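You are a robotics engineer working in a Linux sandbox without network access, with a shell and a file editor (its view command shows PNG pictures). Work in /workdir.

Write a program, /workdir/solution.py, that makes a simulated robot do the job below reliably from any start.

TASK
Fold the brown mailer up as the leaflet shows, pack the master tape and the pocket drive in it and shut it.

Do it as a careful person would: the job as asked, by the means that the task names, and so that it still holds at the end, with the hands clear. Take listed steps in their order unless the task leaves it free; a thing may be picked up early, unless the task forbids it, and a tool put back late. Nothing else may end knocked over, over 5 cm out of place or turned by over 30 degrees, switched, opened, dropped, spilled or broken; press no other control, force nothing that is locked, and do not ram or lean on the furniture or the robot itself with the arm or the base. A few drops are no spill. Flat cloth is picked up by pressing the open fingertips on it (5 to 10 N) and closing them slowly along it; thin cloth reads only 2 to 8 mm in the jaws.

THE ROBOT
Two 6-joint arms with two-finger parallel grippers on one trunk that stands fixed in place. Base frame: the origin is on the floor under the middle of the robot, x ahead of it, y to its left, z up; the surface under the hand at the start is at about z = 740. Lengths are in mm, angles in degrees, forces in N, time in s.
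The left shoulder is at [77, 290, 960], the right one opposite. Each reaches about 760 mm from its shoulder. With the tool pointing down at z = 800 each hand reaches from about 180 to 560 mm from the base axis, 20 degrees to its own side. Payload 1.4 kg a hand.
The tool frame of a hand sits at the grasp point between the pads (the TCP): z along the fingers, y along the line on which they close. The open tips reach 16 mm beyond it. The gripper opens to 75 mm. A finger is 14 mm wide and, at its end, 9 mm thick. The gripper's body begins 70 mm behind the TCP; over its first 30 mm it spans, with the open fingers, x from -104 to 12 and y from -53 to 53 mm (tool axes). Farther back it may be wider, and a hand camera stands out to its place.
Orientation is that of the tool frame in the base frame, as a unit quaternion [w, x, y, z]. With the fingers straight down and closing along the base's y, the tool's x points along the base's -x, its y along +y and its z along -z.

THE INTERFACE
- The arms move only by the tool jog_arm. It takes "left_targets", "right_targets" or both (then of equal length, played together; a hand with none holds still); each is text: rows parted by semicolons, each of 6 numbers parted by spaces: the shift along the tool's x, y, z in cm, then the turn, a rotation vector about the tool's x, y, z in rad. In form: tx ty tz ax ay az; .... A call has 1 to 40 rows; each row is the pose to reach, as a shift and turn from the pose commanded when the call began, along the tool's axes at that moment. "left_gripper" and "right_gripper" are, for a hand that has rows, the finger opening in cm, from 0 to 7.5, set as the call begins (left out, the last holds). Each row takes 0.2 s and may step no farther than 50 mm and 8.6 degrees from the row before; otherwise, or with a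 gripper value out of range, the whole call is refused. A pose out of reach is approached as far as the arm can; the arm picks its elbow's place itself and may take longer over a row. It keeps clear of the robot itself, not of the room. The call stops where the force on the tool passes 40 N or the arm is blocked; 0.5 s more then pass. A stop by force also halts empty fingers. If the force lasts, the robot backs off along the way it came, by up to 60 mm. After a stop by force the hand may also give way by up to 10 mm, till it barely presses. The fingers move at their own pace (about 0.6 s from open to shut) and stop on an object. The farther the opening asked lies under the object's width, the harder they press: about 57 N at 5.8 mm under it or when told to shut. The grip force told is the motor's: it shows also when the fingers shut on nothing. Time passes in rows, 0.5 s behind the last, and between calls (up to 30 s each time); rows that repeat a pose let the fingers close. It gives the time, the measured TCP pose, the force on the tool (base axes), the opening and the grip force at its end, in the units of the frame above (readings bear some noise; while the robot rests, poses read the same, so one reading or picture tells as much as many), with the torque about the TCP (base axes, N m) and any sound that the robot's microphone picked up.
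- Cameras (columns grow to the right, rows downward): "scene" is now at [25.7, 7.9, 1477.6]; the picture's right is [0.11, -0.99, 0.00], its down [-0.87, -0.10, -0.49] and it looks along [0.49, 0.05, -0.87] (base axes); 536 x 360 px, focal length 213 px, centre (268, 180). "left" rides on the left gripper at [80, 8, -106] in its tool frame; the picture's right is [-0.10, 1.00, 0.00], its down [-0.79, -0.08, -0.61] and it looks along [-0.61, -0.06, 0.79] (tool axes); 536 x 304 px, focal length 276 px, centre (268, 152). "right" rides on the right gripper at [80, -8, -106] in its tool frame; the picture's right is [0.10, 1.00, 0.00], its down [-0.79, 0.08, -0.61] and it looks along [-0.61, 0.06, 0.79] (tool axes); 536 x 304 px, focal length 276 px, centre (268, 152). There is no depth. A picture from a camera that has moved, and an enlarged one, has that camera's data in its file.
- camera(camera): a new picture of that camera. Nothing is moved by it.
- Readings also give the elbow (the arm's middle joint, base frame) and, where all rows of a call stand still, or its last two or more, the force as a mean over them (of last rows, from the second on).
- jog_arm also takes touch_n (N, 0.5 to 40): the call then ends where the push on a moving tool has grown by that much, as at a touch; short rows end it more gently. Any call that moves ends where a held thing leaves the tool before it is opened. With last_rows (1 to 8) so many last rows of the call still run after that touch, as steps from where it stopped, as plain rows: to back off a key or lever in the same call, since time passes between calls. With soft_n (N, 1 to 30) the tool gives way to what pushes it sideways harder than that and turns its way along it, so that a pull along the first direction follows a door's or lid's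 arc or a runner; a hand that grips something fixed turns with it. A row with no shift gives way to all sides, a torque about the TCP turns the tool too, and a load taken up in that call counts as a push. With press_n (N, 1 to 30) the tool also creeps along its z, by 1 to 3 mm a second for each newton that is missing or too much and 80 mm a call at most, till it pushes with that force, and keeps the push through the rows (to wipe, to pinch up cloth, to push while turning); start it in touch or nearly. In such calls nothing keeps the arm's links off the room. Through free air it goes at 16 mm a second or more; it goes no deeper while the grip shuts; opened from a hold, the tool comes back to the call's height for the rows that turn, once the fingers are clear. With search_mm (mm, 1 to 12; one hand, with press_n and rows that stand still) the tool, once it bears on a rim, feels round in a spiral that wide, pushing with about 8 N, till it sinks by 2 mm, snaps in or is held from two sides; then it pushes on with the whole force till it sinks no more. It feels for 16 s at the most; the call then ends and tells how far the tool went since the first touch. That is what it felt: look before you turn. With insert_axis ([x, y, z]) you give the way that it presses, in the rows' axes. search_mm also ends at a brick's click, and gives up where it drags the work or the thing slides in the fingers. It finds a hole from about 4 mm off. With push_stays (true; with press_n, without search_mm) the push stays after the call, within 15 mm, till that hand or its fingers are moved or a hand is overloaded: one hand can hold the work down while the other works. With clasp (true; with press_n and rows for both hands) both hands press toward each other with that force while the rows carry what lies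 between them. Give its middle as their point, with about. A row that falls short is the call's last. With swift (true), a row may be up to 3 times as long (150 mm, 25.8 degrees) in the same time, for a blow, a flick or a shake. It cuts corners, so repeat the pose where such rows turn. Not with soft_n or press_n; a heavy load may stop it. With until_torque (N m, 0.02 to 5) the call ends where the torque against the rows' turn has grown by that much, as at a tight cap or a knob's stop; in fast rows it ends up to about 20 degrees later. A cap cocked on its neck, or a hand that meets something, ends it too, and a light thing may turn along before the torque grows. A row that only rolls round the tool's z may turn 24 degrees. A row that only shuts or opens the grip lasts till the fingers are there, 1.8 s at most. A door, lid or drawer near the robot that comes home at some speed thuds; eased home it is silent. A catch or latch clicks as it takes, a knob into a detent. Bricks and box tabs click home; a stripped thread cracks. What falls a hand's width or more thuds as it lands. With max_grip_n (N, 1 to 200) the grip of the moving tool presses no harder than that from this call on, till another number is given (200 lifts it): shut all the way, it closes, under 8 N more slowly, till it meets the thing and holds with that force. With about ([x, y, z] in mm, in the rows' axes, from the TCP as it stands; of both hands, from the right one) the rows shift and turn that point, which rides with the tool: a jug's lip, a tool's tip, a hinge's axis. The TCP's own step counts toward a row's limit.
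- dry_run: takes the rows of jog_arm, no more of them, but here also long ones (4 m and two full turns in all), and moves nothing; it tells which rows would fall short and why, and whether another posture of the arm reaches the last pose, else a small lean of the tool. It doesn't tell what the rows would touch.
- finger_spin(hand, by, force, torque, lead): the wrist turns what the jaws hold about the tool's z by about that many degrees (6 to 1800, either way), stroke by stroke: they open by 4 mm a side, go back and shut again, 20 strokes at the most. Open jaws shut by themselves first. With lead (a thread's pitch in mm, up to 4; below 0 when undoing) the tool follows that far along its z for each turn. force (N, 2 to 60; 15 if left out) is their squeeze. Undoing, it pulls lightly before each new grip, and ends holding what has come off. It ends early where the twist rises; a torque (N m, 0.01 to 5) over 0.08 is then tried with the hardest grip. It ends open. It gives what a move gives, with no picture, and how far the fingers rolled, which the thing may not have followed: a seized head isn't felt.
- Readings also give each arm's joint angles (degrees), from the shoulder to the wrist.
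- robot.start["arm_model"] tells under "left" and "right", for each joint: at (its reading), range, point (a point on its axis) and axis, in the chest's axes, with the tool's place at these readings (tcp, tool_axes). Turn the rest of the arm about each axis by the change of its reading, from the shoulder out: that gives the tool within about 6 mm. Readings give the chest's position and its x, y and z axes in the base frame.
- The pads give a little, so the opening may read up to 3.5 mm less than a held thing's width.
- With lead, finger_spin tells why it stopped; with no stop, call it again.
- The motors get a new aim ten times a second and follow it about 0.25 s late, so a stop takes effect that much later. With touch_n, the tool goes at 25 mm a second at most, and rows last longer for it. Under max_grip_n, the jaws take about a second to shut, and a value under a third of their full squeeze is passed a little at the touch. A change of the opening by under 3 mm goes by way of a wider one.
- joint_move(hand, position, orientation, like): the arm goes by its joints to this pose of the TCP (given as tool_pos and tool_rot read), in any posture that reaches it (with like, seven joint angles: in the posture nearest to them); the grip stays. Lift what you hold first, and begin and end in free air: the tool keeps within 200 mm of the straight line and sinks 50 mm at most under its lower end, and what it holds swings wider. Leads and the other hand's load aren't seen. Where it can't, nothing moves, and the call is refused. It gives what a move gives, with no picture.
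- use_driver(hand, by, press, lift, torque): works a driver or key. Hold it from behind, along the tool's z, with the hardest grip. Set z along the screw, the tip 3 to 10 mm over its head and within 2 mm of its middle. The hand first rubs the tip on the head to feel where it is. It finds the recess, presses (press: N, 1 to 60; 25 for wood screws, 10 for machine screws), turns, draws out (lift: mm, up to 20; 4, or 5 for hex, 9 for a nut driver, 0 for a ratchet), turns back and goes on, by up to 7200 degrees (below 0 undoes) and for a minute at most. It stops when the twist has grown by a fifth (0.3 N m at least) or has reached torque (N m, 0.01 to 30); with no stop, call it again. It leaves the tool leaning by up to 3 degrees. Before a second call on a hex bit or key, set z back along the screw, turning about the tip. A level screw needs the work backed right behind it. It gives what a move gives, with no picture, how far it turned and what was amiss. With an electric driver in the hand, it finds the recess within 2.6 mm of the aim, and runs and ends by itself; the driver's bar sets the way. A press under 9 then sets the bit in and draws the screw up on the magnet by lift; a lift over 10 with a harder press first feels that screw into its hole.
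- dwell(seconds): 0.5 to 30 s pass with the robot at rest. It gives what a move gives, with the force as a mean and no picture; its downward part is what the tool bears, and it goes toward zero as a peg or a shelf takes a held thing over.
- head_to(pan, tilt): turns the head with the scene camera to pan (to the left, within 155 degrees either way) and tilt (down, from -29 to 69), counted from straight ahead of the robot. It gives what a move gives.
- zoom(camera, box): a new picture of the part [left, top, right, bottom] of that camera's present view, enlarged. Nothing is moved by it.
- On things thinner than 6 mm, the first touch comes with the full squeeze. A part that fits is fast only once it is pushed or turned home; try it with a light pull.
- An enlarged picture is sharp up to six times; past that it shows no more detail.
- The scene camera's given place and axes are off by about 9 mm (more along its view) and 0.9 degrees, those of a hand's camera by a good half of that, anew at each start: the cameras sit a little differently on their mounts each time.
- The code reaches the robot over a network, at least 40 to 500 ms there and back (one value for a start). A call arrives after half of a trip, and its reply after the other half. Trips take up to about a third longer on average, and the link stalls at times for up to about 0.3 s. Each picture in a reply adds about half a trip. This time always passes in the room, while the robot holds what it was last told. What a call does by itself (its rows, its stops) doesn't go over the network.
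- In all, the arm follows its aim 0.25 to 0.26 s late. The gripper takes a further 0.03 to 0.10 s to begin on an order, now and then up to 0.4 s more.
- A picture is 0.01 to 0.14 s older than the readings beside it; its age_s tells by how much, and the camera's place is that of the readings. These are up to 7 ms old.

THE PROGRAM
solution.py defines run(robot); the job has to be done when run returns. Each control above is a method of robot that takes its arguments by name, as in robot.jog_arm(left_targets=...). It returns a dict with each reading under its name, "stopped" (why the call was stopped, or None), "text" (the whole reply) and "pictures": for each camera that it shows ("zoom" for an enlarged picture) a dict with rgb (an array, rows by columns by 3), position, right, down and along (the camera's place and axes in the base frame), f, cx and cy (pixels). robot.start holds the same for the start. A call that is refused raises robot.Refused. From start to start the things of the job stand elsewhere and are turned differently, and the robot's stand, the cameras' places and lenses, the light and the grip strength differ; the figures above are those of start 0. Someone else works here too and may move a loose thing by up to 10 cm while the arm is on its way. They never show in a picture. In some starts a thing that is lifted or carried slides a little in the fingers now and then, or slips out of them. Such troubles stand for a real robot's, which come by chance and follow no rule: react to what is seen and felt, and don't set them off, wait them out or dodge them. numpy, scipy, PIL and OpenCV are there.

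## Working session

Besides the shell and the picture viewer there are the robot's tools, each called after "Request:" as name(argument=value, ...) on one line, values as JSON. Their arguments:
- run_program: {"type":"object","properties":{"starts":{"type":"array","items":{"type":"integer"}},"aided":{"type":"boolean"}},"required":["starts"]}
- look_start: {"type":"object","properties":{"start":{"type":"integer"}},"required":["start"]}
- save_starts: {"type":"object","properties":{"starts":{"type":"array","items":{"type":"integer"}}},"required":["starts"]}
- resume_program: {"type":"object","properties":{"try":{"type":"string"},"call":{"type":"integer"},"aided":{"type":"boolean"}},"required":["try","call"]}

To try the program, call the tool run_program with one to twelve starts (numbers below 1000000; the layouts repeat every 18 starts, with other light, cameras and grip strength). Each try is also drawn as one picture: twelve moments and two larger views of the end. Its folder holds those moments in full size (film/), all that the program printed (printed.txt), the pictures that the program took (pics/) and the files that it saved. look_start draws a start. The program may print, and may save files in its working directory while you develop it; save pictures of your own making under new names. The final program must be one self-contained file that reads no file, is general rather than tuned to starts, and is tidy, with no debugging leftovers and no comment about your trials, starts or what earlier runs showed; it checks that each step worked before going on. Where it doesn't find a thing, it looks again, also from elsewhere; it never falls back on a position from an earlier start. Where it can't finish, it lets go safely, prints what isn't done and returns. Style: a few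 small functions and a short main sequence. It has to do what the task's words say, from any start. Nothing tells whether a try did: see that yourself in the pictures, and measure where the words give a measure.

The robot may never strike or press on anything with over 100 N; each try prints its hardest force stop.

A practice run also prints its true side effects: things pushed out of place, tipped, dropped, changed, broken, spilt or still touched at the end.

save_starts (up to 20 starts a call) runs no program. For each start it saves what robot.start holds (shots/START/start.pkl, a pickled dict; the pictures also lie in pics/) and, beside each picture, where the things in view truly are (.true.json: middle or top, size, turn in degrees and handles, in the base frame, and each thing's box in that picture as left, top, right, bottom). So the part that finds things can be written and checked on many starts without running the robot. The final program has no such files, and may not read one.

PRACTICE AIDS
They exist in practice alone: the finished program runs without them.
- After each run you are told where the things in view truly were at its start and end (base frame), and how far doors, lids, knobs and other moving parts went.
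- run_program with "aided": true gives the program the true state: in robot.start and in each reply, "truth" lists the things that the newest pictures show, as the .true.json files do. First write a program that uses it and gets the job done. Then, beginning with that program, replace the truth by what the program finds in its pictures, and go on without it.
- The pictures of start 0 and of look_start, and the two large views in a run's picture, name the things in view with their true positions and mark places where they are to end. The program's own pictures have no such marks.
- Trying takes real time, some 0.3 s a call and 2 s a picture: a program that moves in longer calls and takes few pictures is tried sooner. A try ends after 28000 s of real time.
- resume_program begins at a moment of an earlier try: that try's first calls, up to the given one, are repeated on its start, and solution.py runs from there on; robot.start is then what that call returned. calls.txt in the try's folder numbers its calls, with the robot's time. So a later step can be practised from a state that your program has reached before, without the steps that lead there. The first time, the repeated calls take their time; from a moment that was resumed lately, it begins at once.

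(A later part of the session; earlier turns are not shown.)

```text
truly, parts that move: brown mailer left front ear turns from 90 (shut) to 0 (open) degrees: -0 at the start, -19.6 to 168.6 on the way, 89.5 at the end; brown mailer left wall top turns from 90 (shut) to 0 (open) degrees: -0 at the start, -0 to 98.5 on the way, 81.1 at the end; brown mailer left inner wall turns from 90 (shut) to 0 (open) degrees: -0 at the start, -0.1 to 112 on the way, 98.2 at the end; brown mailer left outer wall turns from 90 (shut) to 0 (open) degrees: -0 at the start, -0.1 to 90.4 on the way, 89.6 at the end; brown mailer right back ear turns from 90 (shut) to 0 (open) degrees: -0 at the start, -1.9 to 144.6 on the way, 89.4 at the end; brown mailer front wall turns from 90 (shut) to 0 (open) degrees: -0 at the start, -0.1 to 145.3 on the way, 90.5 at the end; brown mailer back wall turns from 90 (shut) to 0 (open) degrees: -0.1 at the start, -0.1 to 91.4 on the way, 82.5 at the end; brown mailer right lid wing turns from 90 (shut) to 0 (open) degrees: -0 at the start, -0.8 to 172 on the way, 91.4 at the end

start 220: the program ran to its end; ended at 902 s after 443 calls; force stops 0; side effects: none; picture: runs/062_start220/film.png
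truly, at the start (base frame, mm): brown mailer middle [279.0, 92.0, 741.0], turned -73.0 degrees; master tape middle [237.0, -158.0, 748.0], turned -5.0 degrees; brown mailer inside top [283.0, 93.0, 743.0], turned -73.0 degrees; pocket drive middle [297.0, -307.0, 748.0], turned -138.0 degrees; brown mailer back wall middle [358.0, 115.0, 741.0], turned to -0.0 degrees (shut 90.0, open 0.0); brown mailer left back ear middle [327.0, 213.0, 741.0], turned to 0.0 degrees (shut 90.0, open 0.0); brown mailer left outer wall middle [247.0, 201.0, 741.0], turned to -0.0 degrees (shut 90.0, open 0.0); brown mailer right back ear middle [386.0, 16.0, 741.0], turned to 0.0 degrees (shut 90.0, open 0.0); brown mailer front wall middle [201.0, 68.0, 741.0], turned to 0.0 degrees (shut 90.0, open 0.0); brown mailer right outer wall middle [312.0, -18.0, 741.0], turned to -0.0 degrees (shut 90.0, open 0.0); brown mailer lid middle [435.0, 138.0, 741.0], turned to -0.0 degrees (shut 90.0, open 0.0); brown mailer left wall top middle [237.0, 233.0, 741.0], turned to -0.0 degrees (shut 90.0, open 0.0); brown mailer left lid wing middle [408.0, 228.0, 741.0], turned to 0.0 degrees (shut 90.0, open 0.0); brown mailer right wall top middle [322.0, -50.0, 741.0], turned to -0.0 degrees (shut 90.0, open 0.0); brown mailer right front ear middle [232.0, -30.0, 741.0], turned to -0.0 degrees (shut 90.0, open 0.0); brown mailer right lid wing middle [462.0, 48.0, 741.0], turned to 0.0 degrees (shut 90.0, open 0.0)
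truly, at the end (base frame, mm): brown mailer middle [403.0, 16.0, 741.0], turned -89.0 degrees; brown mailer inside top [407.0, 16.0, 743.0], turned -89.0 degrees; brown mailer left wall top middle [401.0, 96.0, 803.0], turned to 78.9 degrees (shut 90.0, open 0.0); brown mailer left front ear middle [372.0, 95.0, 770.0], turned to 89.5 degrees (shut 90.0, open 0.0); brown mailer left outer wall middle [401.0, 99.0, 772.0], turned to 89.6 degrees (shut 90.0, open 0.0); brown mailer left inner wall middle [401.0, 92.0, 774.0], turned to 100.3 degrees (shut 90.0, open 0.0); green plug middle [373.0, 441.0, 746.0], turned -90.0 degrees; brown mailer right wall top middle [405.0, -64.0, 803.0], turned to 78.5 degrees (shut 90.0, open 0.0); brown mailer left lid wing middle [404.0, 84.0, 778.0], turned to 100.0 degrees (shut 90.0, open 0.0); brown mailer left back ear middle [430.0, 97.0, 770.0], turned to 89.5 degrees (shut 90.0, open 0.0); green synth lead middle [278.0, 462.0, 743.0]; brown mailer right front ear middle [377.0, -65.0, 770.0], turned to 89.5 degrees (shut 90.0, open 0.0); brown mailer right outer wall middle [405.0, -67.0, 772.0], turned to 89.7 degrees (shut 90.0, open 0.0); brown mailer right inner wall middle [405.0, -60.0, 774.0], turned to 100.7 degrees (shut 90.0, open 0.0); brown mailer right lid wing middle [407.0, -52.0, 778.0], turned to 99.8 degrees (shut 90.0, open 0.0); green plug middle [373.0, 483.0, 746.0], turned -90.0 degrees
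truly, parts that move: brown mailer back wall turns from 90 (shut) to 0 (open) degrees: -0 at the start, -0 to 91.8 on the way, 90.3 at the end; brown mailer left back ear turns from 90 (shut) to 0 (open) degrees: 0 at the start, -1.2 to 131 on the way, 89.5 at the end; brown mailer left outer wall turns from 90 (shut) to 0 (open) degrees: -0 at the start, -0 to 90.4 on the way, 89.6 at the end; brown mailer right back ear turns from 90 (shut) to 0 (open) degrees: 0 at the start, -1.2 to 140.4 on the way, 89.5 at the end; brown mailer front wall turns from 90 (shut) to 0 (open) degrees: 0 at the start, 0 to 143.7 on the way, 90.2 at the end; brown mailer right outer wall turns from 90 (shut) to 0 (open) degrees: -0 at the start, -0 to 90.7 on the way, 89.7 at the end; brown mailer lid turns from 90 (shut) to 0 (open) degrees: -0 at the start, -34 to 92.4 on the way, 92.4 at the end; brown mailer left wall top turns from 90 (shut) to 0 (open) degrees: -0 at the start, -0 to 93.9 on the way, 78.9 at the end

start 222: the program ran to its end; ended at 1082 s after 516 calls; force stops 0; side effects: none; picture: runs/062_start222/film.png
truly, at the start (base frame, mm): brown mailer middle [357.0, 153.0, 741.0], turned -126.0 degrees; master tape middle [305.0, -124.0, 748.0], turned -37.0 degrees; brown mailer inside top [360.0, 150.0, 743.0], turned -126.0 degrees; pocket drive middle [491.0, -264.0, 748.0], turned -94.0 degrees; brown mailer right outer wall middle [289.0, 61.0, 741.0], turned to -0.0 degrees (shut 90.0, open 0.0); brown mailer right front ear middle [231.0, 118.0, 741.0], turned to -0.0 degrees (shut 90.0, open 0.0); brown mailer front wall middle [291.0, 201.0, 741.0], turned to 0.0 degrees (shut 90.0, open 0.0); brown mailer right wall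 top middle [269.0, 34.0, 741.0], turned to -0.0 degrees (shut 90.0, open 0.0); brown mailer right back ear middle [361.0, 22.0, 741.0], turned to 0.0 degrees (shut 90.0, open 0.0); brown mailer back wall middle [423.0, 104.0, 741.0], turned to -0.0 degrees (shut 90.0, open 0.0); brown mailer right inner wall middle [250.0, 7.0, 741.0], turned to -0.0 degrees (shut 90.0, open 0.0); brown mailer right lid wing middle [432.0, -20.0, 741.0], turned to 0.0 degrees (shut 90.0, open 0.0); brown mailer left front ear middle [353.0, 283.0, 741.0], turned to -0.0 degrees (shut 90.0, open 0.0); brown mailer left outer wall middle [425.0, 245.0, 741.0], turned to -0.0 degrees (shut 90.0, open 0.0); brown mailer left back ear middle [483.0, 187.0, 741.0], turned to 0.0 degrees (shut 90.0, open 0.0); brown mailer lid middle [488.0, 56.0, 741.0], turned to -0.0 degrees (shut 90.0, open 0.0)
truly, at the end (base frame, mm): brown mailer middle [401.0, 33.0, 741.0], turned -98.0 degrees; master tape middle [391.0, 48.0, 767.0], turned 96.0 degrees; brown mailer inside top [405.0, 32.0, 743.0], turned -98.0 degrees; pocket drive middle [402.0, 36.0, 751.0], turned -99.0 degrees; brown mailer left wall top middle [412.0, 112.0, 803.0], turned to 78.9 degrees (shut 90.0, open 0.0); brown mailer left front ear middle [383.0, 117.0, 771.0], turned to 89.4 degrees (shut 90.0, open 0.0); brown mailer left lid wing middle [459.0, 93.0, 855.0], turned to 100.2 degrees (shut 90.0, open 0.0); brown mailer left outer wall middle [413.0, 116.0, 772.0], turned to 89.6 degrees (shut 90.0, open 0.0); brown mailer left inner wall middle [412.0, 109.0, 774.0], turned to 100.3 degrees (shut 90.0, open 0.0); brown mailer left back ear middle [445.0, 108.0, 773.0], turned to 89.5 degrees (shut 90.0, open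 0.0); brown mailer right wall top middle [389.0, -46.0, 803.0], turned to 80.3 degrees (shut 90.0, open 0.0); brown mailer right lid wing middle [440.0, -41.0, 856.0], turned to 99.7 degrees (shut 90.0, open 0.0); brown mailer front wall middle [349.0, 41.0, 772.0], turned to 88.5 degrees (shut 90.0, open 0.0); brown mailer tuck flap middle [461.0, 24.0, 916.0], turned to 62.8 degrees (shut 90.0, open 0.0); brown mailer right front ear middle [360.0, -42.0, 771.0], turned to 89.4 degrees (shut 90.0, open 0.0); brown mailer right outer wall middle [389.0, -50.0, 772.0], turned to 89.6 degrees (shut 90.0, open 0.0)
truly, parts that move: brown mailer right outer wall turns from 90 (shut) to 0 (open) degrees: -0 at the start, -0.1 to 90.4 on the way, 89.6 at the end; brown mailer right front ear turns from 90 (shut) to 0 (open) degrees: -0 at the start, -14.9 to 160.9 on the way, 89.4 at the end; brown mailer front wall turns from 90 (shut) to 0 (open) degrees: 0 at the start, 0 to 143.6 on the way, 88.5 at the end; brown mailer right wall top turns from 90 (shut) to 0 (open) degrees: -0 at the start, -0.4 to 96.2 on the way, 80.3 at the end; brown mailer right back ear turns from 90 (shut) to 0 (open) degrees: 0 at the start, -0.9 to 142.9 on the way, 89.6 at the end; brown mailer back wall turns from 90 (shut) to 0 (open) degrees: -0 at the start, -0 to 91.4 on the way, 82.2 at the end; brown mailer right inner wall turns from 90 (shut) to 0 (open) degrees: -0 at the start, -0.1 to 111.6 on the way, 98.9 at the end; brown mailer right lid wing turns from 90 (shut) to 0 (open) degrees: 0 at the start, -1.1 to 169.4 on the way, 99.7 at the end

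start 223: the program ran to its end; ended at 961 s after 442 calls; force stops 0; side effects: none; picture: runs/062_start223/film.png
truly, at the start (base frame, mm): brown mailer middle [436.0, 99.0, 742.0], turned 4.0 degrees; master tape middle [427.0, -185.0, 748.0], turned 63.0 degrees; brown mailer inside top [436.0, 103.0, 743.0], turned 4.0 degrees; pocket drive middle [292.0, -99.0, 748.0], turned -133.0 degrees; red synth lead middle [328.0, 551.0, 743.0]; green synth lead middle [328.0, 462.0, 743.0]; red plug middle [423.0, 530.0, 746.0], turned -90.0 degrees; green plug middle [423.0, 483.0, 746.0], turned -90.0 degrees; red plug middle [423.0, 572.0, 746.0], turned -90.0 degrees; green plug middle [423.0, 441.0, 746.0], turned -90.0 degrees; white plug middle [424.0, 619.0, 746.0], turned -90.0 degrees; brown mailer left front ear middle [340.0, 11.0, 742.0], turned to -0.0 degrees (shut 90.0, open 0.0); brown mailer tuck flap middle [418.0, 337.0, 741.0], turned to 0.0 degrees (shut 90.0, open 0.0); brown mailer front wall middle [442.0, 18.0, 742.0], turned to -0.0 degrees (shut 90.0, open 0.0); modular synthesizer middle [555.0, 640.0, 766.0], turned -90.0 degrees; brown mailer left wall top middle [289.0, 88.0, 742.0], turned to -0.0 degrees (shut 90.0, open 0.0)
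truly, at the end (base frame, mm): brown mailer middle [389.0, 11.0, 741.0], turned -91.0 degrees; brown mailer inside top [393.0, 11.0, 743.0], turned -91.0 degrees; brown mailer left wall top middle [390.0, 92.0, 803.0], turned to 80.2 degrees (shut 90.0, open 0.0); brown mailer left front ear middle [361.0, 92.0, 771.0], turned to 89.7 degrees (shut 90.0, open 0.0); brown mailer right wall top middle [388.0, -69.0, 803.0], turned to 80.6 degrees (shut 90.0, open 0.0); brown mailer left outer wall middle [390.0, 95.0, 772.0], turned to 89.6 degrees (shut 90.0, open 0.0); brown mailer left inner wall middle [390.0, 88.0, 774.0], turned to 99.1 degrees (shut 90.0, open 0.0); brown mailer left lid wing middle [391.0, 79.0, 778.0], turned to 101.1 degrees (shut 90.0, open 0.0); brown mailer right front ear middle [359.0, -68.0, 771.0], turned to 89.7 degrees (shut 90.0, open 0.0); brown mailer left back ear middle [418.0, 91.0, 770.0], turned to 89.5 degrees (shut 90.0, open 0.0); green synth lead middle [328.0, 462.0, 743.0]; brown mailer right outer wall middle [388.0, -72.0, 772.0], turned to 89.6 degrees (shut 90.0, open 0.0); brown mailer right inner wall middle [388.0, -65.0, 774.0], turned to 98.6 degrees (shut 90.0, open 0.0); brown mailer right lid wing middle [390.0, -61.0, 778.0], turned to 89.4 degrees (shut 90.0, open 0.0); green plug middle [423.0, 441.0, 746.0], turned -90.0 degrees; brown mailer right back ear middle [417.0, -69.0, 770.0], turned to 89.5 degrees (shut 90.0, open 0.0)
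truly, parts that move: brown mailer left front ear turns from 90 (shut) to 0 (open) degrees: -0 at the start, -17.9 to 169.4 on the way, 89.7 at the end; brown mailer tuck flap turns from 90 (shut) to 0 (open) degrees: 0 at the start, -0.6 to 121.7 on the way, 88 at the end; brown mailer front wall turns from 90 (shut) to 0 (open) degrees: -0 at the start, -0.3 to 144.7 on the way, 89.3 at the end; brown mailer left wall top turns from 90 (shut) to 0 (open) degrees: -0 at the start, -0 to 96.9 on the way, 80.2 at the end; brown mailer left lid wing turns from 90 (shut) to 0 (open) degrees: -0 at the start, -20.5 to 172 on the way, 101.1 at the end; brown mailer lid turns from 90 (shut) to 0 (open) degrees: 0 at the start, -34.3 to 91.6 on the way, 91.5 at the end; brown mailer left back ear turns from 90 (shut) to 0 (open) degrees: -0 at the start, -1 to 144.7 on the way, 89.5 at the end; brown mailer back wall turns from 90 (shut) to 0 (open) degrees: -0 at the start, -0 to 91.4 on the way, 91.1 at the end

start 225: the program ran to its end; ended at 1010 s after 503 calls; force stops 0; side effects: none; picture: runs/062_start225/film.png
truly, at the start (base frame, mm): brown mailer middle [417.0, 43.0, 742.0], turned -104.0 degrees; master tape middle [460.0, -287.0, 748.0], turned -110.0 degrees; brown mailer inside top [421.0, 42.0, 743.0], turned -104.0 degrees; pocket drive middle [560.0, -127.0, 750.0], turned 159.0 degrees; brown mailer right inner wall middle [373.0, -133.0, 742.0], turned to -0.0 degrees (shut 90.0, open 0.0); brown mailer right wall top middle [381.0, -101.0, 742.0], turned to -0.0 degrees (shut 90.0, open 0.0); brown mailer front wall middle [338.0, 63.0, 742.0], turned to 0.0 degrees (shut 90.0, open 0.0); brown mailer right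 outer wall middle [389.0, -68.0, 742.0], turned to -0.0 degrees (shut 90.0, open 0.0); brown mailer right front ear middle [314.0, -37.0, 742.0], turned to -0.0 degrees (shut 90.0, open 0.0); brown mailer right back ear middle [470.0, -76.0, 742.0], turned to -0.0 degrees (shut 90.0, open 0.0); brown mailer left front ear middle [364.0, 162.0, 742.0], turned to 0.0 degrees (shut 90.0, open 0.0); brown mailer right lid wing middle [552.0, -89.0, 741.0], turned to -0.0 degrees (shut 90.0, open 0.0); brown mailer left outer wall middle [445.0, 153.0, 742.0], turned to -0.0 degrees (shut 90.0, open 0.0); brown mailer left wall top middle [454.0, 186.0, 742.0], turned to -0.0 degrees (shut 90.0, open 0.0); brown mailer back wall middle [497.0, 23.0, 742.0], turned to 0.0 degrees (shut 90.0, open 0.0); brown mailer left inner wall middle [462.0, 218.0, 742.0], turned to -0.0 degrees (shut 90.0, open 0.0)
truly, at the end (base frame, mm): brown mailer middle [412.0, 20.0, 741.0], turned -88.0 degrees; brown mailer inside top [416.0, 20.0, 743.0], turned -88.0 degrees; pocket drive middle [420.0, 20.0, 768.0], turned -83.0 degrees; brown mailer left wall top middle [410.0, 100.0, 803.0], turned to 79.8 degrees (shut 90.0, open 0.0); brown mailer left front ear middle [380.0, 99.0, 771.0], turned to 89.5 degrees (shut 90.0, open 0.0); brown mailer left outer wall middle [409.0, 104.0, 772.0], turned to 89.6 degrees (shut 90.0, open 0.0); brown mailer left inner wall middle [410.0, 97.0, 774.0], turned to 99.4 degrees (shut 90.0, open 0.0); brown mailer left lid wing middle [411.0, 88.0, 778.0], turned to 100.3 degrees (shut 90.0, open 0.0); brown mailer left back ear middle [438.0, 101.0, 770.0], turned to 89.5 degrees (shut 90.0, open 0.0); brown mailer right wall top middle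 [415.0, -60.0, 803.0], turned to 79.7 degrees (shut 90.0, open 0.0); brown mailer right front ear middle [386.0, -61.0, 771.0], turned to 89.5 degrees (shut 90.0, open 0.0); brown mailer right outer wall middle [415.0, -63.0, 772.0], turned to 89.6 degrees (shut 90.0, open 0.0); brown mailer right inner wall middle [415.0, -56.0, 774.0], turned to 99.5 degrees (shut 90.0, open 0.0); brown mailer right lid wing middle [416.0, -48.0, 778.0], turned to 99.9 degrees (shut 90.0, open 0.0); brown mailer right back ear middle [443.0, -59.0, 770.0], turned to 89.5 degrees (shut 90.0, open 0.0); brown mailer lid middle [413.0, 20.0, 800.0], turned to 91.6 degrees (shut 90.0, open 0.0)
truly, parts that move: brown mailer right inner wall turns from 90 (shut) to 0 (open) degrees: -0 at the start, -0 to 111.9 on the way, 99.5 at the end; brown mailer right wall top turns from 90 (shut) to 0 (open) degrees: -0 at the start, -0.3 to 96.1 on the way, 79.7 at the end; brown mailer front wall turns from 90 (shut) to 0 (open) degrees: 0 at the start, 0 to 144.4 on the way, 89.3 at the end; brown mailer right outer wall turns from 90 (shut) to 0 (open) degrees: -0 at the start, -0.1 to 90.4 on the way, 89.6 at the end; brown mailer right front ear turns from 90 (shut) to 0 (open) degrees: -0 at the start, -17.3 to 170.7 on the way, 89.5 at the end; brown mailer right back ear turns from 90 (shut) to 0 (open) degrees: -0 at the start, -0 to 146.4 on the way, 89.5 at the end; brown mailer left front ear turns from 90 (shut) to 0 (open) degrees: 0 at the start, -17.3 to 168.5 on the way, 89.5 at the end; brown mailer right lid wing turns from 90 (shut) to 0 (open) degrees: -0 at the start, -0.7 to 172 on the way, 99.9 at the end

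start 227: the program ran to its end; ended at 1203 s after 598 calls; force stops 0; side effects: none; picture: runs/062_start227/film.png
truly, at the start (base frame, mm): brown mailer middle [358.0, 9.0, 742.0], turned -103.0 degrees; master tape middle [479.0, -209.0, 748.0], turned -95.0 degrees; brown mailer inside top [362.0, 8.0, 743.0], turned -103.0 degrees; pocket drive middle [378.0, -212.0, 750.0], turned 63.0 degrees; brown mailer front wall middle [278.0, 27.0, 742.0], turned to -0.0 degrees (shut 90.0, open 0.0); brown mailer left front ear middle [301.0, 126.0, 742.0], turned to -0.0 degrees (shut 90.0, open 0.0); brown mailer right inner wall middle [319.0, -168.0, 742.0], turned to -0.0 degrees (shut 90.0, open 0.0); brown mailer right front ear middle [257.0, -74.0, 742.0], turned to -0.0 degrees (shut 90.0, open 0.0); brown mailer right wall top middle [326.0, -135.0, 742.0], turned to -0.0 degrees (shut 90.0, open 0.0); brown mailer right outer wall middle [333.0, -102.0, 742.0], turned to 0.0 degrees (shut 90.0, open 0.0); brown mailer left outer wall middle [383.0, 120.0, 742.0], turned to -0.0 degrees (shut 90.0, open 0.0); brown mailer left wall top middle [390.0, 153.0, 742.0], turned to -0.0 degrees (shut 90.0, open 0.0); brown mailer back wall middle [438.0, -9.0, 741.0], turned to 0.0 degrees (shut 90.0, open 0.0); brown mailer right back ear middle [414.0, -109.0, 741.0], turned to 0.0 degrees (shut 90.0, open 0.0); brown mailer left inner wall middle [397.0, 185.0, 742.0], turned to -0.0 degrees (shut 90.0, open 0.0); brown mailer left back ear middle [459.0, 92.0, 741.0], turned to 0.0 degrees (shut 90.0, open 0.0)
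truly, at the end (base frame, mm): brown mailer middle [452.0, 46.0, 741.0], turned -69.0 degrees; master tape middle [448.0, 55.0, 767.0], turned -66.0 degrees; brown mailer inside top [456.0, 47.0, 743.0], turned -69.0 degrees; brown mailer left wall top middle [424.0, 121.0, 803.0], turned to 81.6 degrees (shut 90.0, open 0.0); brown mailer left lid wing middle [425.0, 109.0, 814.0], turned to 99.6 degrees (shut 90.0, open 0.0); brown mailer left outer wall middle [423.0, 124.0, 772.0], turned to 89.6 degrees (shut 90.0, open 0.0); brown mailer left front ear middle [398.0, 111.0, 770.0], turned to 89.5 degrees (shut 90.0, open 0.0); brown mailer left inner wall middle [425.0, 117.0, 774.0], turned to 97.7 degrees (shut 90.0, open 0.0); brown mailer left back ear middle [450.0, 131.0, 770.0], turned to 89.5 degrees (shut 90.0, open 0.0); brown mailer tuck flap middle [400.0, 26.0, 851.0], turned to 55.6 degrees (shut 90.0, open 0.0); green synth lead middle [378.0, 462.0, 743.0]; brown mailer lid middle [461.0, 49.0, 832.0], turned to 53.2 degrees (shut 90.0, open 0.0); green plug middle [473.0, 441.0, 746.0], turned -90.0 degrees; brown mailer front wall middle [405.0, 28.0, 772.0], turned to 91.3 degrees (shut 90.0, open 0.0); brown mailer right lid wing middle [473.0, -19.0, 814.0], turned to 100.2 degrees (shut 90.0, open 0.0); brown mailer right wall top middle [481.0, -29.0, 803.0], turned to 80.7 degrees (shut 90.0, open 0.0)
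truly, parts that move: brown mailer front wall turns from 90 (shut) to 0 (open) degrees: -0 at the start, -0 to 145.5 on the way, 91.3 at the end; brown mailer left front ear turns from 90 (shut) to 0 (open) degrees: -0 at the start, -19.9 to 169.3 on the way, 89.5 at the end; brown mailer right inner wall turns from 90 (shut) to 0 (open) degrees: -0 at the start, -0.1 to 111.4 on the way, 98.6 at the end; brown mailer right front ear turns from 90 (shut) to 0 (open) degrees: -0 at the start, -19.9 to 170.2 on the way, 89.5 at the end; brown mailer right wall top turns from 90 (shut) to 0 (open) degrees: -0 at the start, -0 to 97.6 on the way, 80.7 at the end; brown mailer right outer wall turns from 90 (shut) to 0 (open) degrees: 0 at the start, -0.1 to 90.4 on the way, 89.6 at the end; brown mailer left outer wall turns from 90 (shut) to 0 (open) degrees: -0 at the start, -0 to 90.4 on the way, 89.6 at the end; brown mailer left wall top turns from 90 (shut) to 0 (open) degrees: -0 at the start, -0 to 97.4 on the way, 81.6 at the end

start 228: the program ran to its end; ended at 997 s after 493 calls; force stops 0; side effects: none; picture: runs/062_start228/film.png
truly, at the start (base frame, mm): brown mailer middle [378.0, 2.0, 741.0], turned -80.0 degrees; master tape middle [363.0, -278.0, 748.0], turned -73.0 degrees; brown mailer inside top [382.0, 3.0, 743.0], turned -80.0 degrees; pocket drive middle [552.0, -222.0, 748.0], turned 9.0 degrees; green synth lead middle [378.0, 412.0, 743.0]; red synth lead middle [378.0, 501.0, 743.0]; green plug middle [473.0, 433.0, 746.0], turned -90.0 degrees; red plug middle [473.0, 480.0, 746.0], turned -90.0 degrees; green plug middle [473.0, 391.0, 746.0], turned -90.0 degrees; red plug middle [473.0, 522.0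, 746.0], turned -90.0 degrees; brown mailer right inner wall middle [410.0, -176.0, 741.0], turned to -0.0 degrees (shut 90.0, open 0.0); brown mailer right front ear middle [317.0, -113.0, 741.0], turned to -0.0 degrees (shut 90.0, open 0.0); white plug middle [474.0, 569.0, 746.0], turned -90.0 degrees; brown mailer right wall top middle [404.0, -143.0, 741.0], turned to -0.0 degrees (shut 90.0, open 0.0); brown mailer right outer wall middle [398.0, -110.0, 741.0], turned to -0.0 degrees (shut 90.0, open 0.0); brown mailer front wall middle [298.0, -12.0, 741.0], turned to 0.0 degrees (shut 90.0, open 0.0)
truly, at the end (base frame, mm): brown mailer middle [409.0, 20.0, 741.0], turned -86.0 degrees; brown mailer left wall top middle [404.0, 100.0, 803.0], turned to 80.5 degrees (shut 90.0, open 0.0); green synth lead middle [378.0, 412.0, 743.0]; brown mailer left front ear middle [375.0, 98.0, 771.0], turned to 89.5 degrees (shut 90.0, open 0.0); brown mailer left outer wall middle [403.0, 103.0, 772.0], turned to 89.6 degrees (shut 90.0, open 0.0); brown mailer left inner wall middle [404.0, 96.0, 774.0], turned to 98.7 degrees (shut 90.0, open 0.0); brown mailer left lid wing middle [406.0, 87.0, 778.0], turned to 101.6 degrees (shut 90.0, open 0.0); brown mailer left back ear middle [432.0, 102.0, 770.0], turned to 89.5 degrees (shut 90.0, open 0.0); brown mailer right wall top middle [415.0, -60.0, 803.0], turned to 80.8 degrees (shut 90.0, open 0.0); green plug middle [473.0, 391.0, 746.0], turned -90.0 degrees; brown mailer right outer wall middle [416.0, -64.0, 772.0], turned to 89.6 degrees (shut 90.0, open 0.0); brown mailer right inner wall middle [415.0, -56.0, 774.0], turned to 98.4 degrees (shut 90.0, open 0.0); brown mailer right lid wing middle [416.0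, -48.0, 778.0], turned to 99.3 degrees (shut 90.0, open 0.0); green plug middle [473.0, 433.0, 746.0], turned -90.0 degrees; brown mailer right back ear middle [444.0, -58.0, 770.0], turned to 89.5 degrees (shut 90.0, open 0.0); brown mailer lid middle [410.0, 20.0, 800.0], turned to 91.8 degrees (shut 90.0, open 0.0)
truly, parts that move: brown mailer right inner wall turns from 90 (shut) to 0 (open) degrees: -0 at the start, -0.1 to 110.7 on the way, 98.4 at the end; brown mailer right front ear turns from 90 (shut) to 0 (open) degrees: -0 at the start, -19 to 170.5 on the way, 89.5 at the end; brown mailer right wall top turns from 90 (shut) to 0 (open) degrees: -0 at the start, -0.4 to 97.3 on the way, 80.8 at the end; brown mailer right outer wall turns from 90 (shut) to 0 (open) degrees: -0 at the start, -0.1 to 90.4 on the way, 89.6 at the end; brown mailer front wall turns from 90 (shut) to 0 (open) degrees: 0 at the start, 0 to 145.1 on the way, 89.6 at the end; brown mailer left inner wall turns from 90 (shut) to 0 (open) degrees: -0 at the start, -0 to 112.8 on the way, 98.7 at the end; brown mailer left wall top turns from 90 (shut) to 0 (open) degrees: -0 at the start, -0 to 97.3 on the way, 80.5 at the end; brown mailer left outer wall turns from 90 (shut) to 0 (open) degrees: -0 at the start, -0.1 to 90.4 on the way, 89.6 at the end

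start 230: the program ran to its end; ended at 1250 s after 591 calls; force stops 0; side effects: none; picture: runs/062_start230/film.png
truly, at the start (base frame, mm): brown mailer middle [364.0, 100.0, 742.0], turned 28.0 degrees; master tape middle [298.0, -122.0, 748.0], turned 127.0 degrees; brown mailer inside top [362.0, 104.0, 743.0], turned 28.0 degrees; pocket drive middle [498.0, -187.0, 748.0], turned 101.0 degrees; brown mailer back wall middle [326.0, 173.0, 742.0], turned to -0.1 degrees (shut 90.0, open 0.0); brown mailer left back ear middle [235.0, 124.0, 742.0], turned to -0.0 degrees (shut 90.0, open 0.0); brown mailer left outer wall middle [262.0, 48.0, 742.0], turned to -0.0 degrees (shut 90.0, open 0.0); brown mailer left front ear middle [310.0, -18.0, 742.0], turned to -0.0 degrees (shut 90.0, open 0.0); brown mailer left wall top middle [232.0, 32.0, 742.0], turned to -0.0 degrees (shut 90.0, open 0.0); brown mailer front wall middle [401.0, 28.0, 742.0], turned to -0.0 degrees (shut 90.0, open 0.0); brown mailer lid middle [288.0, 244.0, 742.0], turned to -0.0 degrees (shut 90.0, open 0.0); brown mailer left lid wing middle [205.0, 201.0, 742.0], turned to -0.0 degrees (shut 90.0, open 0.0); brown mailer left inner wall middle [203.0, 17.0, 742.0], turned to -0.0 degrees (shut 90.0, open 0.0); brown mailer right back ear middle [417.0, 219.0, 742.0], turned to -0.0 degrees (shut 90.0, open 0.0); brown mailer right outer wall middle [465.0, 153.0, 742.0], turned to -0.0 degrees (shut 90.0, open 0.0); brown mailer right front ear middle [492.0, 76.0, 742.0], turned to -0.0 degrees (shut 90.0, open 0.0)
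truly, at the end (base frame, mm): brown mailer middle [410.0, 30.0, 741.0], turned -94.0 degrees; master tape middle [414.0, 27.0, 767.0], turned -89.0 degrees; brown mailer inside top [414.0, 30.0, 743.0], turned -94.0 degrees; pocket drive middle [406.0, 31.0, 751.0], turned 90.0 degrees; brown mailer left wall top middle [416.0, 110.0, 803.0], turned to 79.3 degrees (shut 90.0, open 0.0); brown mailer left lid wing middle [462.0, 94.0, 855.0], turned to 101.1 degrees (shut 90.0, open 0.0); brown mailer left front ear middle [387.0, 112.0, 771.0], turned to 89.5 degrees (shut 90.0, open 0.0); brown mailer left outer wall middle [416.0, 113.0, 772.0], turned to 89.6 degrees (shut 90.0, open 0.0); brown mailer left inner wall middle [416.0, 106.0, 774.0], turned to 99.9 degrees (shut 90.0, open 0.0); brown mailer left back ear middle [449.0, 108.0, 773.0], turned to 89.4 degrees (shut 90.0, open 0.0); brown mailer right wall top middle [404.0, -50.0, 803.0], turned to 78.9 degrees (shut 90.0, open 0.0); brown mailer right lid wing middle [452.0, -41.0, 855.0], turned to 100.2 degrees (shut 90.0, open 0.0); brown mailer tuck flap middle [467.0, 26.0, 918.0], turned to 59.0 degrees (shut 90.0, open 0.0); brown mailer right outer wall middle [404.0, -53.0, 772.0], turned to 89.6 degrees (shut 90.0, open 0.0); brown mailer front wall middle [359.0, 34.0, 772.0], turned to 90.1 degrees (shut 90.0, open 0.0); brown mailer right inner wall middle [405.0, -46.0, 774.0], turned to 100.3 degrees (shut 90.0, open 0.0)
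truly, parts that move: brown mailer back wall turns from 90 (shut) to 0 (open) degrees: -0.1 at the start, -0.1 to 91.4 on the way, 82.3 at the end; brown mailer left back ear turns from 90 (shut) to 0 (open) degrees: -0 at the start, -0.6 to 150.4 on the way, 89.4 at the end; brown mailer left outer wall turns from 90 (shut) to 0 (open) degrees: -0 at the start, -0.1 to 90.4 on the way, 89.6 at the end; brown mailer left front ear turns from 90 (shut) to 0 (open) degrees: -0 at the start, -16.3 to 168.6 on the way, 89.5 at the end; brown mailer left wall top turns from 90 (shut) to 0 (open) degrees: -0 at the start, -0 to 94.3 on the way, 79.3 at the end; brown mailer front wall turns from 90 (shut) to 0 (open) degrees: -0 at the start, -0 to 144 on the way, 90.1 at the end; brown mailer lid turns from 90 (shut) to 0 (open) degrees: -0 at the start, -34.8 to 41.6 on the way, -2.2 at the end; brown mailer left lid wing turns from 90 (shut) to 0 (open) degrees: -0 at the start, -26.9 to 172 on the way, 101.1 at the end

start 231: the program ran to its end; ended at 1175 s after 619 calls; force stops 0; side effects: none; picture: runs/062_start231/film.png
truly, at the start (base frame, mm): brown mailer middle [367.0, 123.0, 742.0], turned -22.0 degrees; master tape middle [579.0, -128.0, 748.0], turned 136.0 degrees; brown mailer inside top [369.0, 127.0, 743.0], turned -22.0 degrees; pocket drive middle [556.0, 59.0, 751.0], turned -160.0 degrees; brown mailer left back ear middle [302.0, 236.0, 741.0], turned to 0.0 degrees (shut 90.0, open 0.0); brown mailer back wall middle [398.0, 199.0, 741.0], turned to 0.0 degrees (shut 90.0, open 0.0); brown mailer left outer wall middle [261.0, 165.0, 742.0], turned to -0.0 degrees (shut 90.0, open 0.0); brown mailer left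 lid wing middle [340.0, 309.0, 741.0], turned to 0.0 degrees (shut 90.0, open 0.0); brown mailer left wall top middle [230.0, 178.0, 741.0], turned to -0.0 degrees (shut 90.0, open 0.0); brown mailer lid middle [428.0, 274.0, 741.0], turned to -0.0 degrees (shut 90.0, open 0.0); brown mailer left inner wall middle [199.0, 190.0, 741.0], turned to -0.0 degrees (shut 90.0, open 0.0); brown mailer left front ear middle [242.0, 86.0, 742.0], turned to -0.0 degrees (shut 90.0, open 0.0); brown mailer front wall middle [337.0, 47.0, 742.0], turned to -0.0 degrees (shut 90.0, open 0.0); brown mailer right back ear middle [492.0, 160.0, 741.0], turned to 0.0 degrees (shut 90.0, open 0.0); brown mailer tuck flap middle [456.0, 345.0, 741.0], turned to -0.0 degrees (shut 90.0, open 0.0); brown mailer right lid wing middle [515.0, 239.0, 741.0], turned to 0.0 degrees (shut 90.0, open 0.0)
truly, at the end (base frame, mm): brown mailer middle [387.0, 37.0, 741.0], turned -93.0 degrees; master tape middle [382.0, 41.0, 751.0], turned -91.0 degrees; brown mailer inside top [391.0, 37.0, 743.0], turned -93.0 degrees; pocket drive middle [368.0, 42.0, 768.0], turned -83.0 degrees; brown mailer left wall top middle [391.0, 117.0, 803.0], turned to 81.2 degrees (shut 90.0, open 0.0); brown mailer left lid wing middle [439.0, 102.0, 855.0], turned to 101.7 degrees (shut 90.0, open 0.0); brown mailer left front ear middle [362.0, 118.0, 771.0], turned to 89.5 degrees (shut 90.0, open 0.0); brown mailer left outer wall middle [391.0, 120.0, 772.0], turned to 89.6 degrees (shut 90.0, open 0.0); brown mailer left inner wall middle [391.0, 113.0, 774.0], turned to 98.0 degrees (shut 90.0, open 0.0); brown mailer left back ear middle [424.0, 115.0, 773.0], turned to 89.7 degrees (shut 90.0, open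 0.0); brown mailer right wall top middle [384.0, -43.0, 803.0], turned to 78.1 degrees (shut 90.0, open 0.0); brown mailer right lid wing middle [433.0, -34.0, 855.0], turned to 98.7 degrees (shut 90.0, open 0.0); brown mailer tuck flap middle [448.0, 34.0, 918.0], turned to 59.2 degrees (shut 90.0, open 0.0); brown mailer right front ear middle [355.0, -42.0, 771.0], turned to 89.5 degrees (shut 90.0, open 0.0); brown mailer right outer wall middle [383.0, -46.0, 772.0], turned to 89.6 degrees (shut 90.0, open 0.0); brown mailer front wall middle [336.0, 39.0, 772.0], turned to 90.1 degrees (shut 90.0, open 0.0)
truly, parts that move: brown mailer left back ear turns from 90 (shut) to 0 (open) degrees: 0 at the start, -0.9 to 147.3 on the way, 89.7 at the end; brown mailer back wall turns from 90 (shut) to 0 (open) degrees: 0 at the start, -0.4 to 91.4 on the way, 82.3 at the end; brown mailer left outer wall turns from 90 (shut) to 0 (open) degrees: -0 at the start, -0 to 90.4 on the way, 89.6 at the end; brown mailer left lid wing turns from 90 (shut) to 0 (open) degrees: 0 at the start, -25.1 to 172 on the way, 101.7 at the end; brown mailer left wall top turns from 90 (shut) to 0 (open) degrees: -0 at the start, -0 to 99 on the way, 81.2 at the end; brown mailer lid turns from 90 (shut) to 0 (open) degrees: -0 at the start, -35.1 to 70.9 on the way, -4.2 at the end; brown mailer left inner wall turns from 90 (shut) to 0 (open) degrees: -0 at the start, -0 to 112.7 on the way, 98 at the end; brown mailer left front ear turns from 90 (shut) to 0 (open) degrees: -0 at the start, -20.8 to 170.1 on the way, 89.5 at the end

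start 233: the program ran to its end; ended at 1233 s after 619 calls; force stops 0; side effects: none; picture: runs/062_start233/film.png
truly, at the start (base frame, mm): brown mailer middle [397.0, 154.0, 741.0], turned -116.0 degrees; master tape middle [545.0, -265.0, 748.0], turned -12.0 degrees; brown mailer inside top [400.0, 152.0, 743.0], turned -116.0 degrees; pocket drive middle [508.0, -141.0, 748.0], turned -53.0 degrees; green synth lead middle [378.0, 512.0, 743.0]; red synth lead middle [378.0, 601.0, 743.0]; green plug middle [473.0, 491.0, 746.0], turned -90.0 degrees; green plug middle [473.0, 533.0, 746.0], turned -90.0 degrees; brown mailer right inner wall middle [317.0, -8.0, 741.0], turned to -0.0 degrees (shut 90.0, open 0.0); brown mailer left front ear middle [370.0, 282.0, 741.0], turned to -0.0 degrees (shut 90.0, open 0.0); red plug middle [473.0, 580.0, 746.0], turned -90.0 degrees; brown mailer right wall top middle [331.0, 22.0, 741.0], turned to -0.0 degrees (shut 90.0, open 0.0); red plug middle [473.0, 622.0, 746.0], turned -90.0 degrees; brown mailer right outer wall middle [346.0, 52.0, 741.0], turned to -0.0 degrees (shut 90.0, open 0.0); brown mailer left inner wall middle [477.0, 316.0, 741.0], turned to -0.0 degrees (shut 90.0, open 0.0); brown mailer right back ear middle [424.0, 27.0, 741.0], turned to 0.0 degrees (shut 90.0, open 0.0)
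truly, at the end (base frame, mm): brown mailer middle [392.0, 31.0, 741.0], turned -94.0 degrees; master tape middle [392.0, 32.0, 751.0], turned 91.0 degrees; brown mailer inside top [396.0, 31.0, 743.0], turned -94.0 degrees; pocket drive middle [389.0, 28.0, 768.0], turned 93.0 degrees; brown mailer left wall top middle [397.0, 111.0, 803.0], turned to 77.3 degrees (shut 90.0, open 0.0); brown mailer left lid wing middle [443.0, 96.0, 855.0], turned to 100.7 degrees (shut 90.0, open 0.0); brown mailer left front ear middle [369.0, 113.0, 770.0], turned to 89.5 degrees (shut 90.0, open 0.0); brown mailer left outer wall middle [398.0, 114.0, 772.0], turned to 89.7 degrees (shut 90.0, open 0.0); brown mailer left inner wall middle [397.0, 107.0, 774.0], turned to 101.8 degrees (shut 90.0, open 0.0); brown mailer right wall top middle [387.0, -49.0, 803.0], turned to 80.4 degrees (shut 90.0, open 0.0); brown mailer left back ear middle [430.0, 109.0, 773.0], turned to 89.4 degrees (shut 90.0, open 0.0); brown mailer right lid wing middle [434.0, -40.0, 855.0], turned to 100.8 degrees (shut 90.0, open 0.0); brown mailer right front ear middle [358.0, -47.0, 770.0], turned to 89.5 degrees (shut 90.0, open 0.0); brown mailer right outer wall middle [387.0, -52.0, 772.0], turned to 89.6 degrees (shut 90.0, open 0.0); brown mailer tuck flap middle [448.0, 27.0, 918.0], turned to 59.2 degrees (shut 90.0, open 0.0); brown mailer right inner wall middle [387.0, -45.0, 774.0], turned to 98.8 degrees (shut 90.0, open 0.0)
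truly, parts that move: brown mailer right inner wall turns from 90 (shut) to 0 (open) degrees: -0 at the start, -0 to 112 on the way, 98.8 at the end; brown mailer left front ear turns from 90 (shut) to 0 (open) degrees: -0 at the start, -20.4 to 169.8 on the way, 89.5 at the end; brown mailer right wall top turns from 90 (shut) to 0 (open) degrees: -0 at the start, -0.2 to 96.8 on the way, 80.4 at the end; brown mailer right outer wall turns from 90 (shut) to 0 (open) degrees: -0 at the start, -0.1 to 90.5 on the way, 89.6 at the end; brown mailer left inner wall turns from 90 (shut) to 0 (open) degrees: -0 at the start, -0 to 111.6 on the way, 101.8 at the end; brown mailer right back ear turns from 90 (shut) to 0 (open) degrees: 0 at the start, 0 to 148.5 on the way, 89.4 at the end; brown mailer front wall turns from 90 (shut) to 0 (open) degrees: 0 at the start, 0 to 145.7 on the way, 90.3 at the end; brown mailer left outer wall turns from 90 (shut) to 0 (open) degrees: -0 at the start, -0 to 90.8 on the way, 89.7 at the end
```

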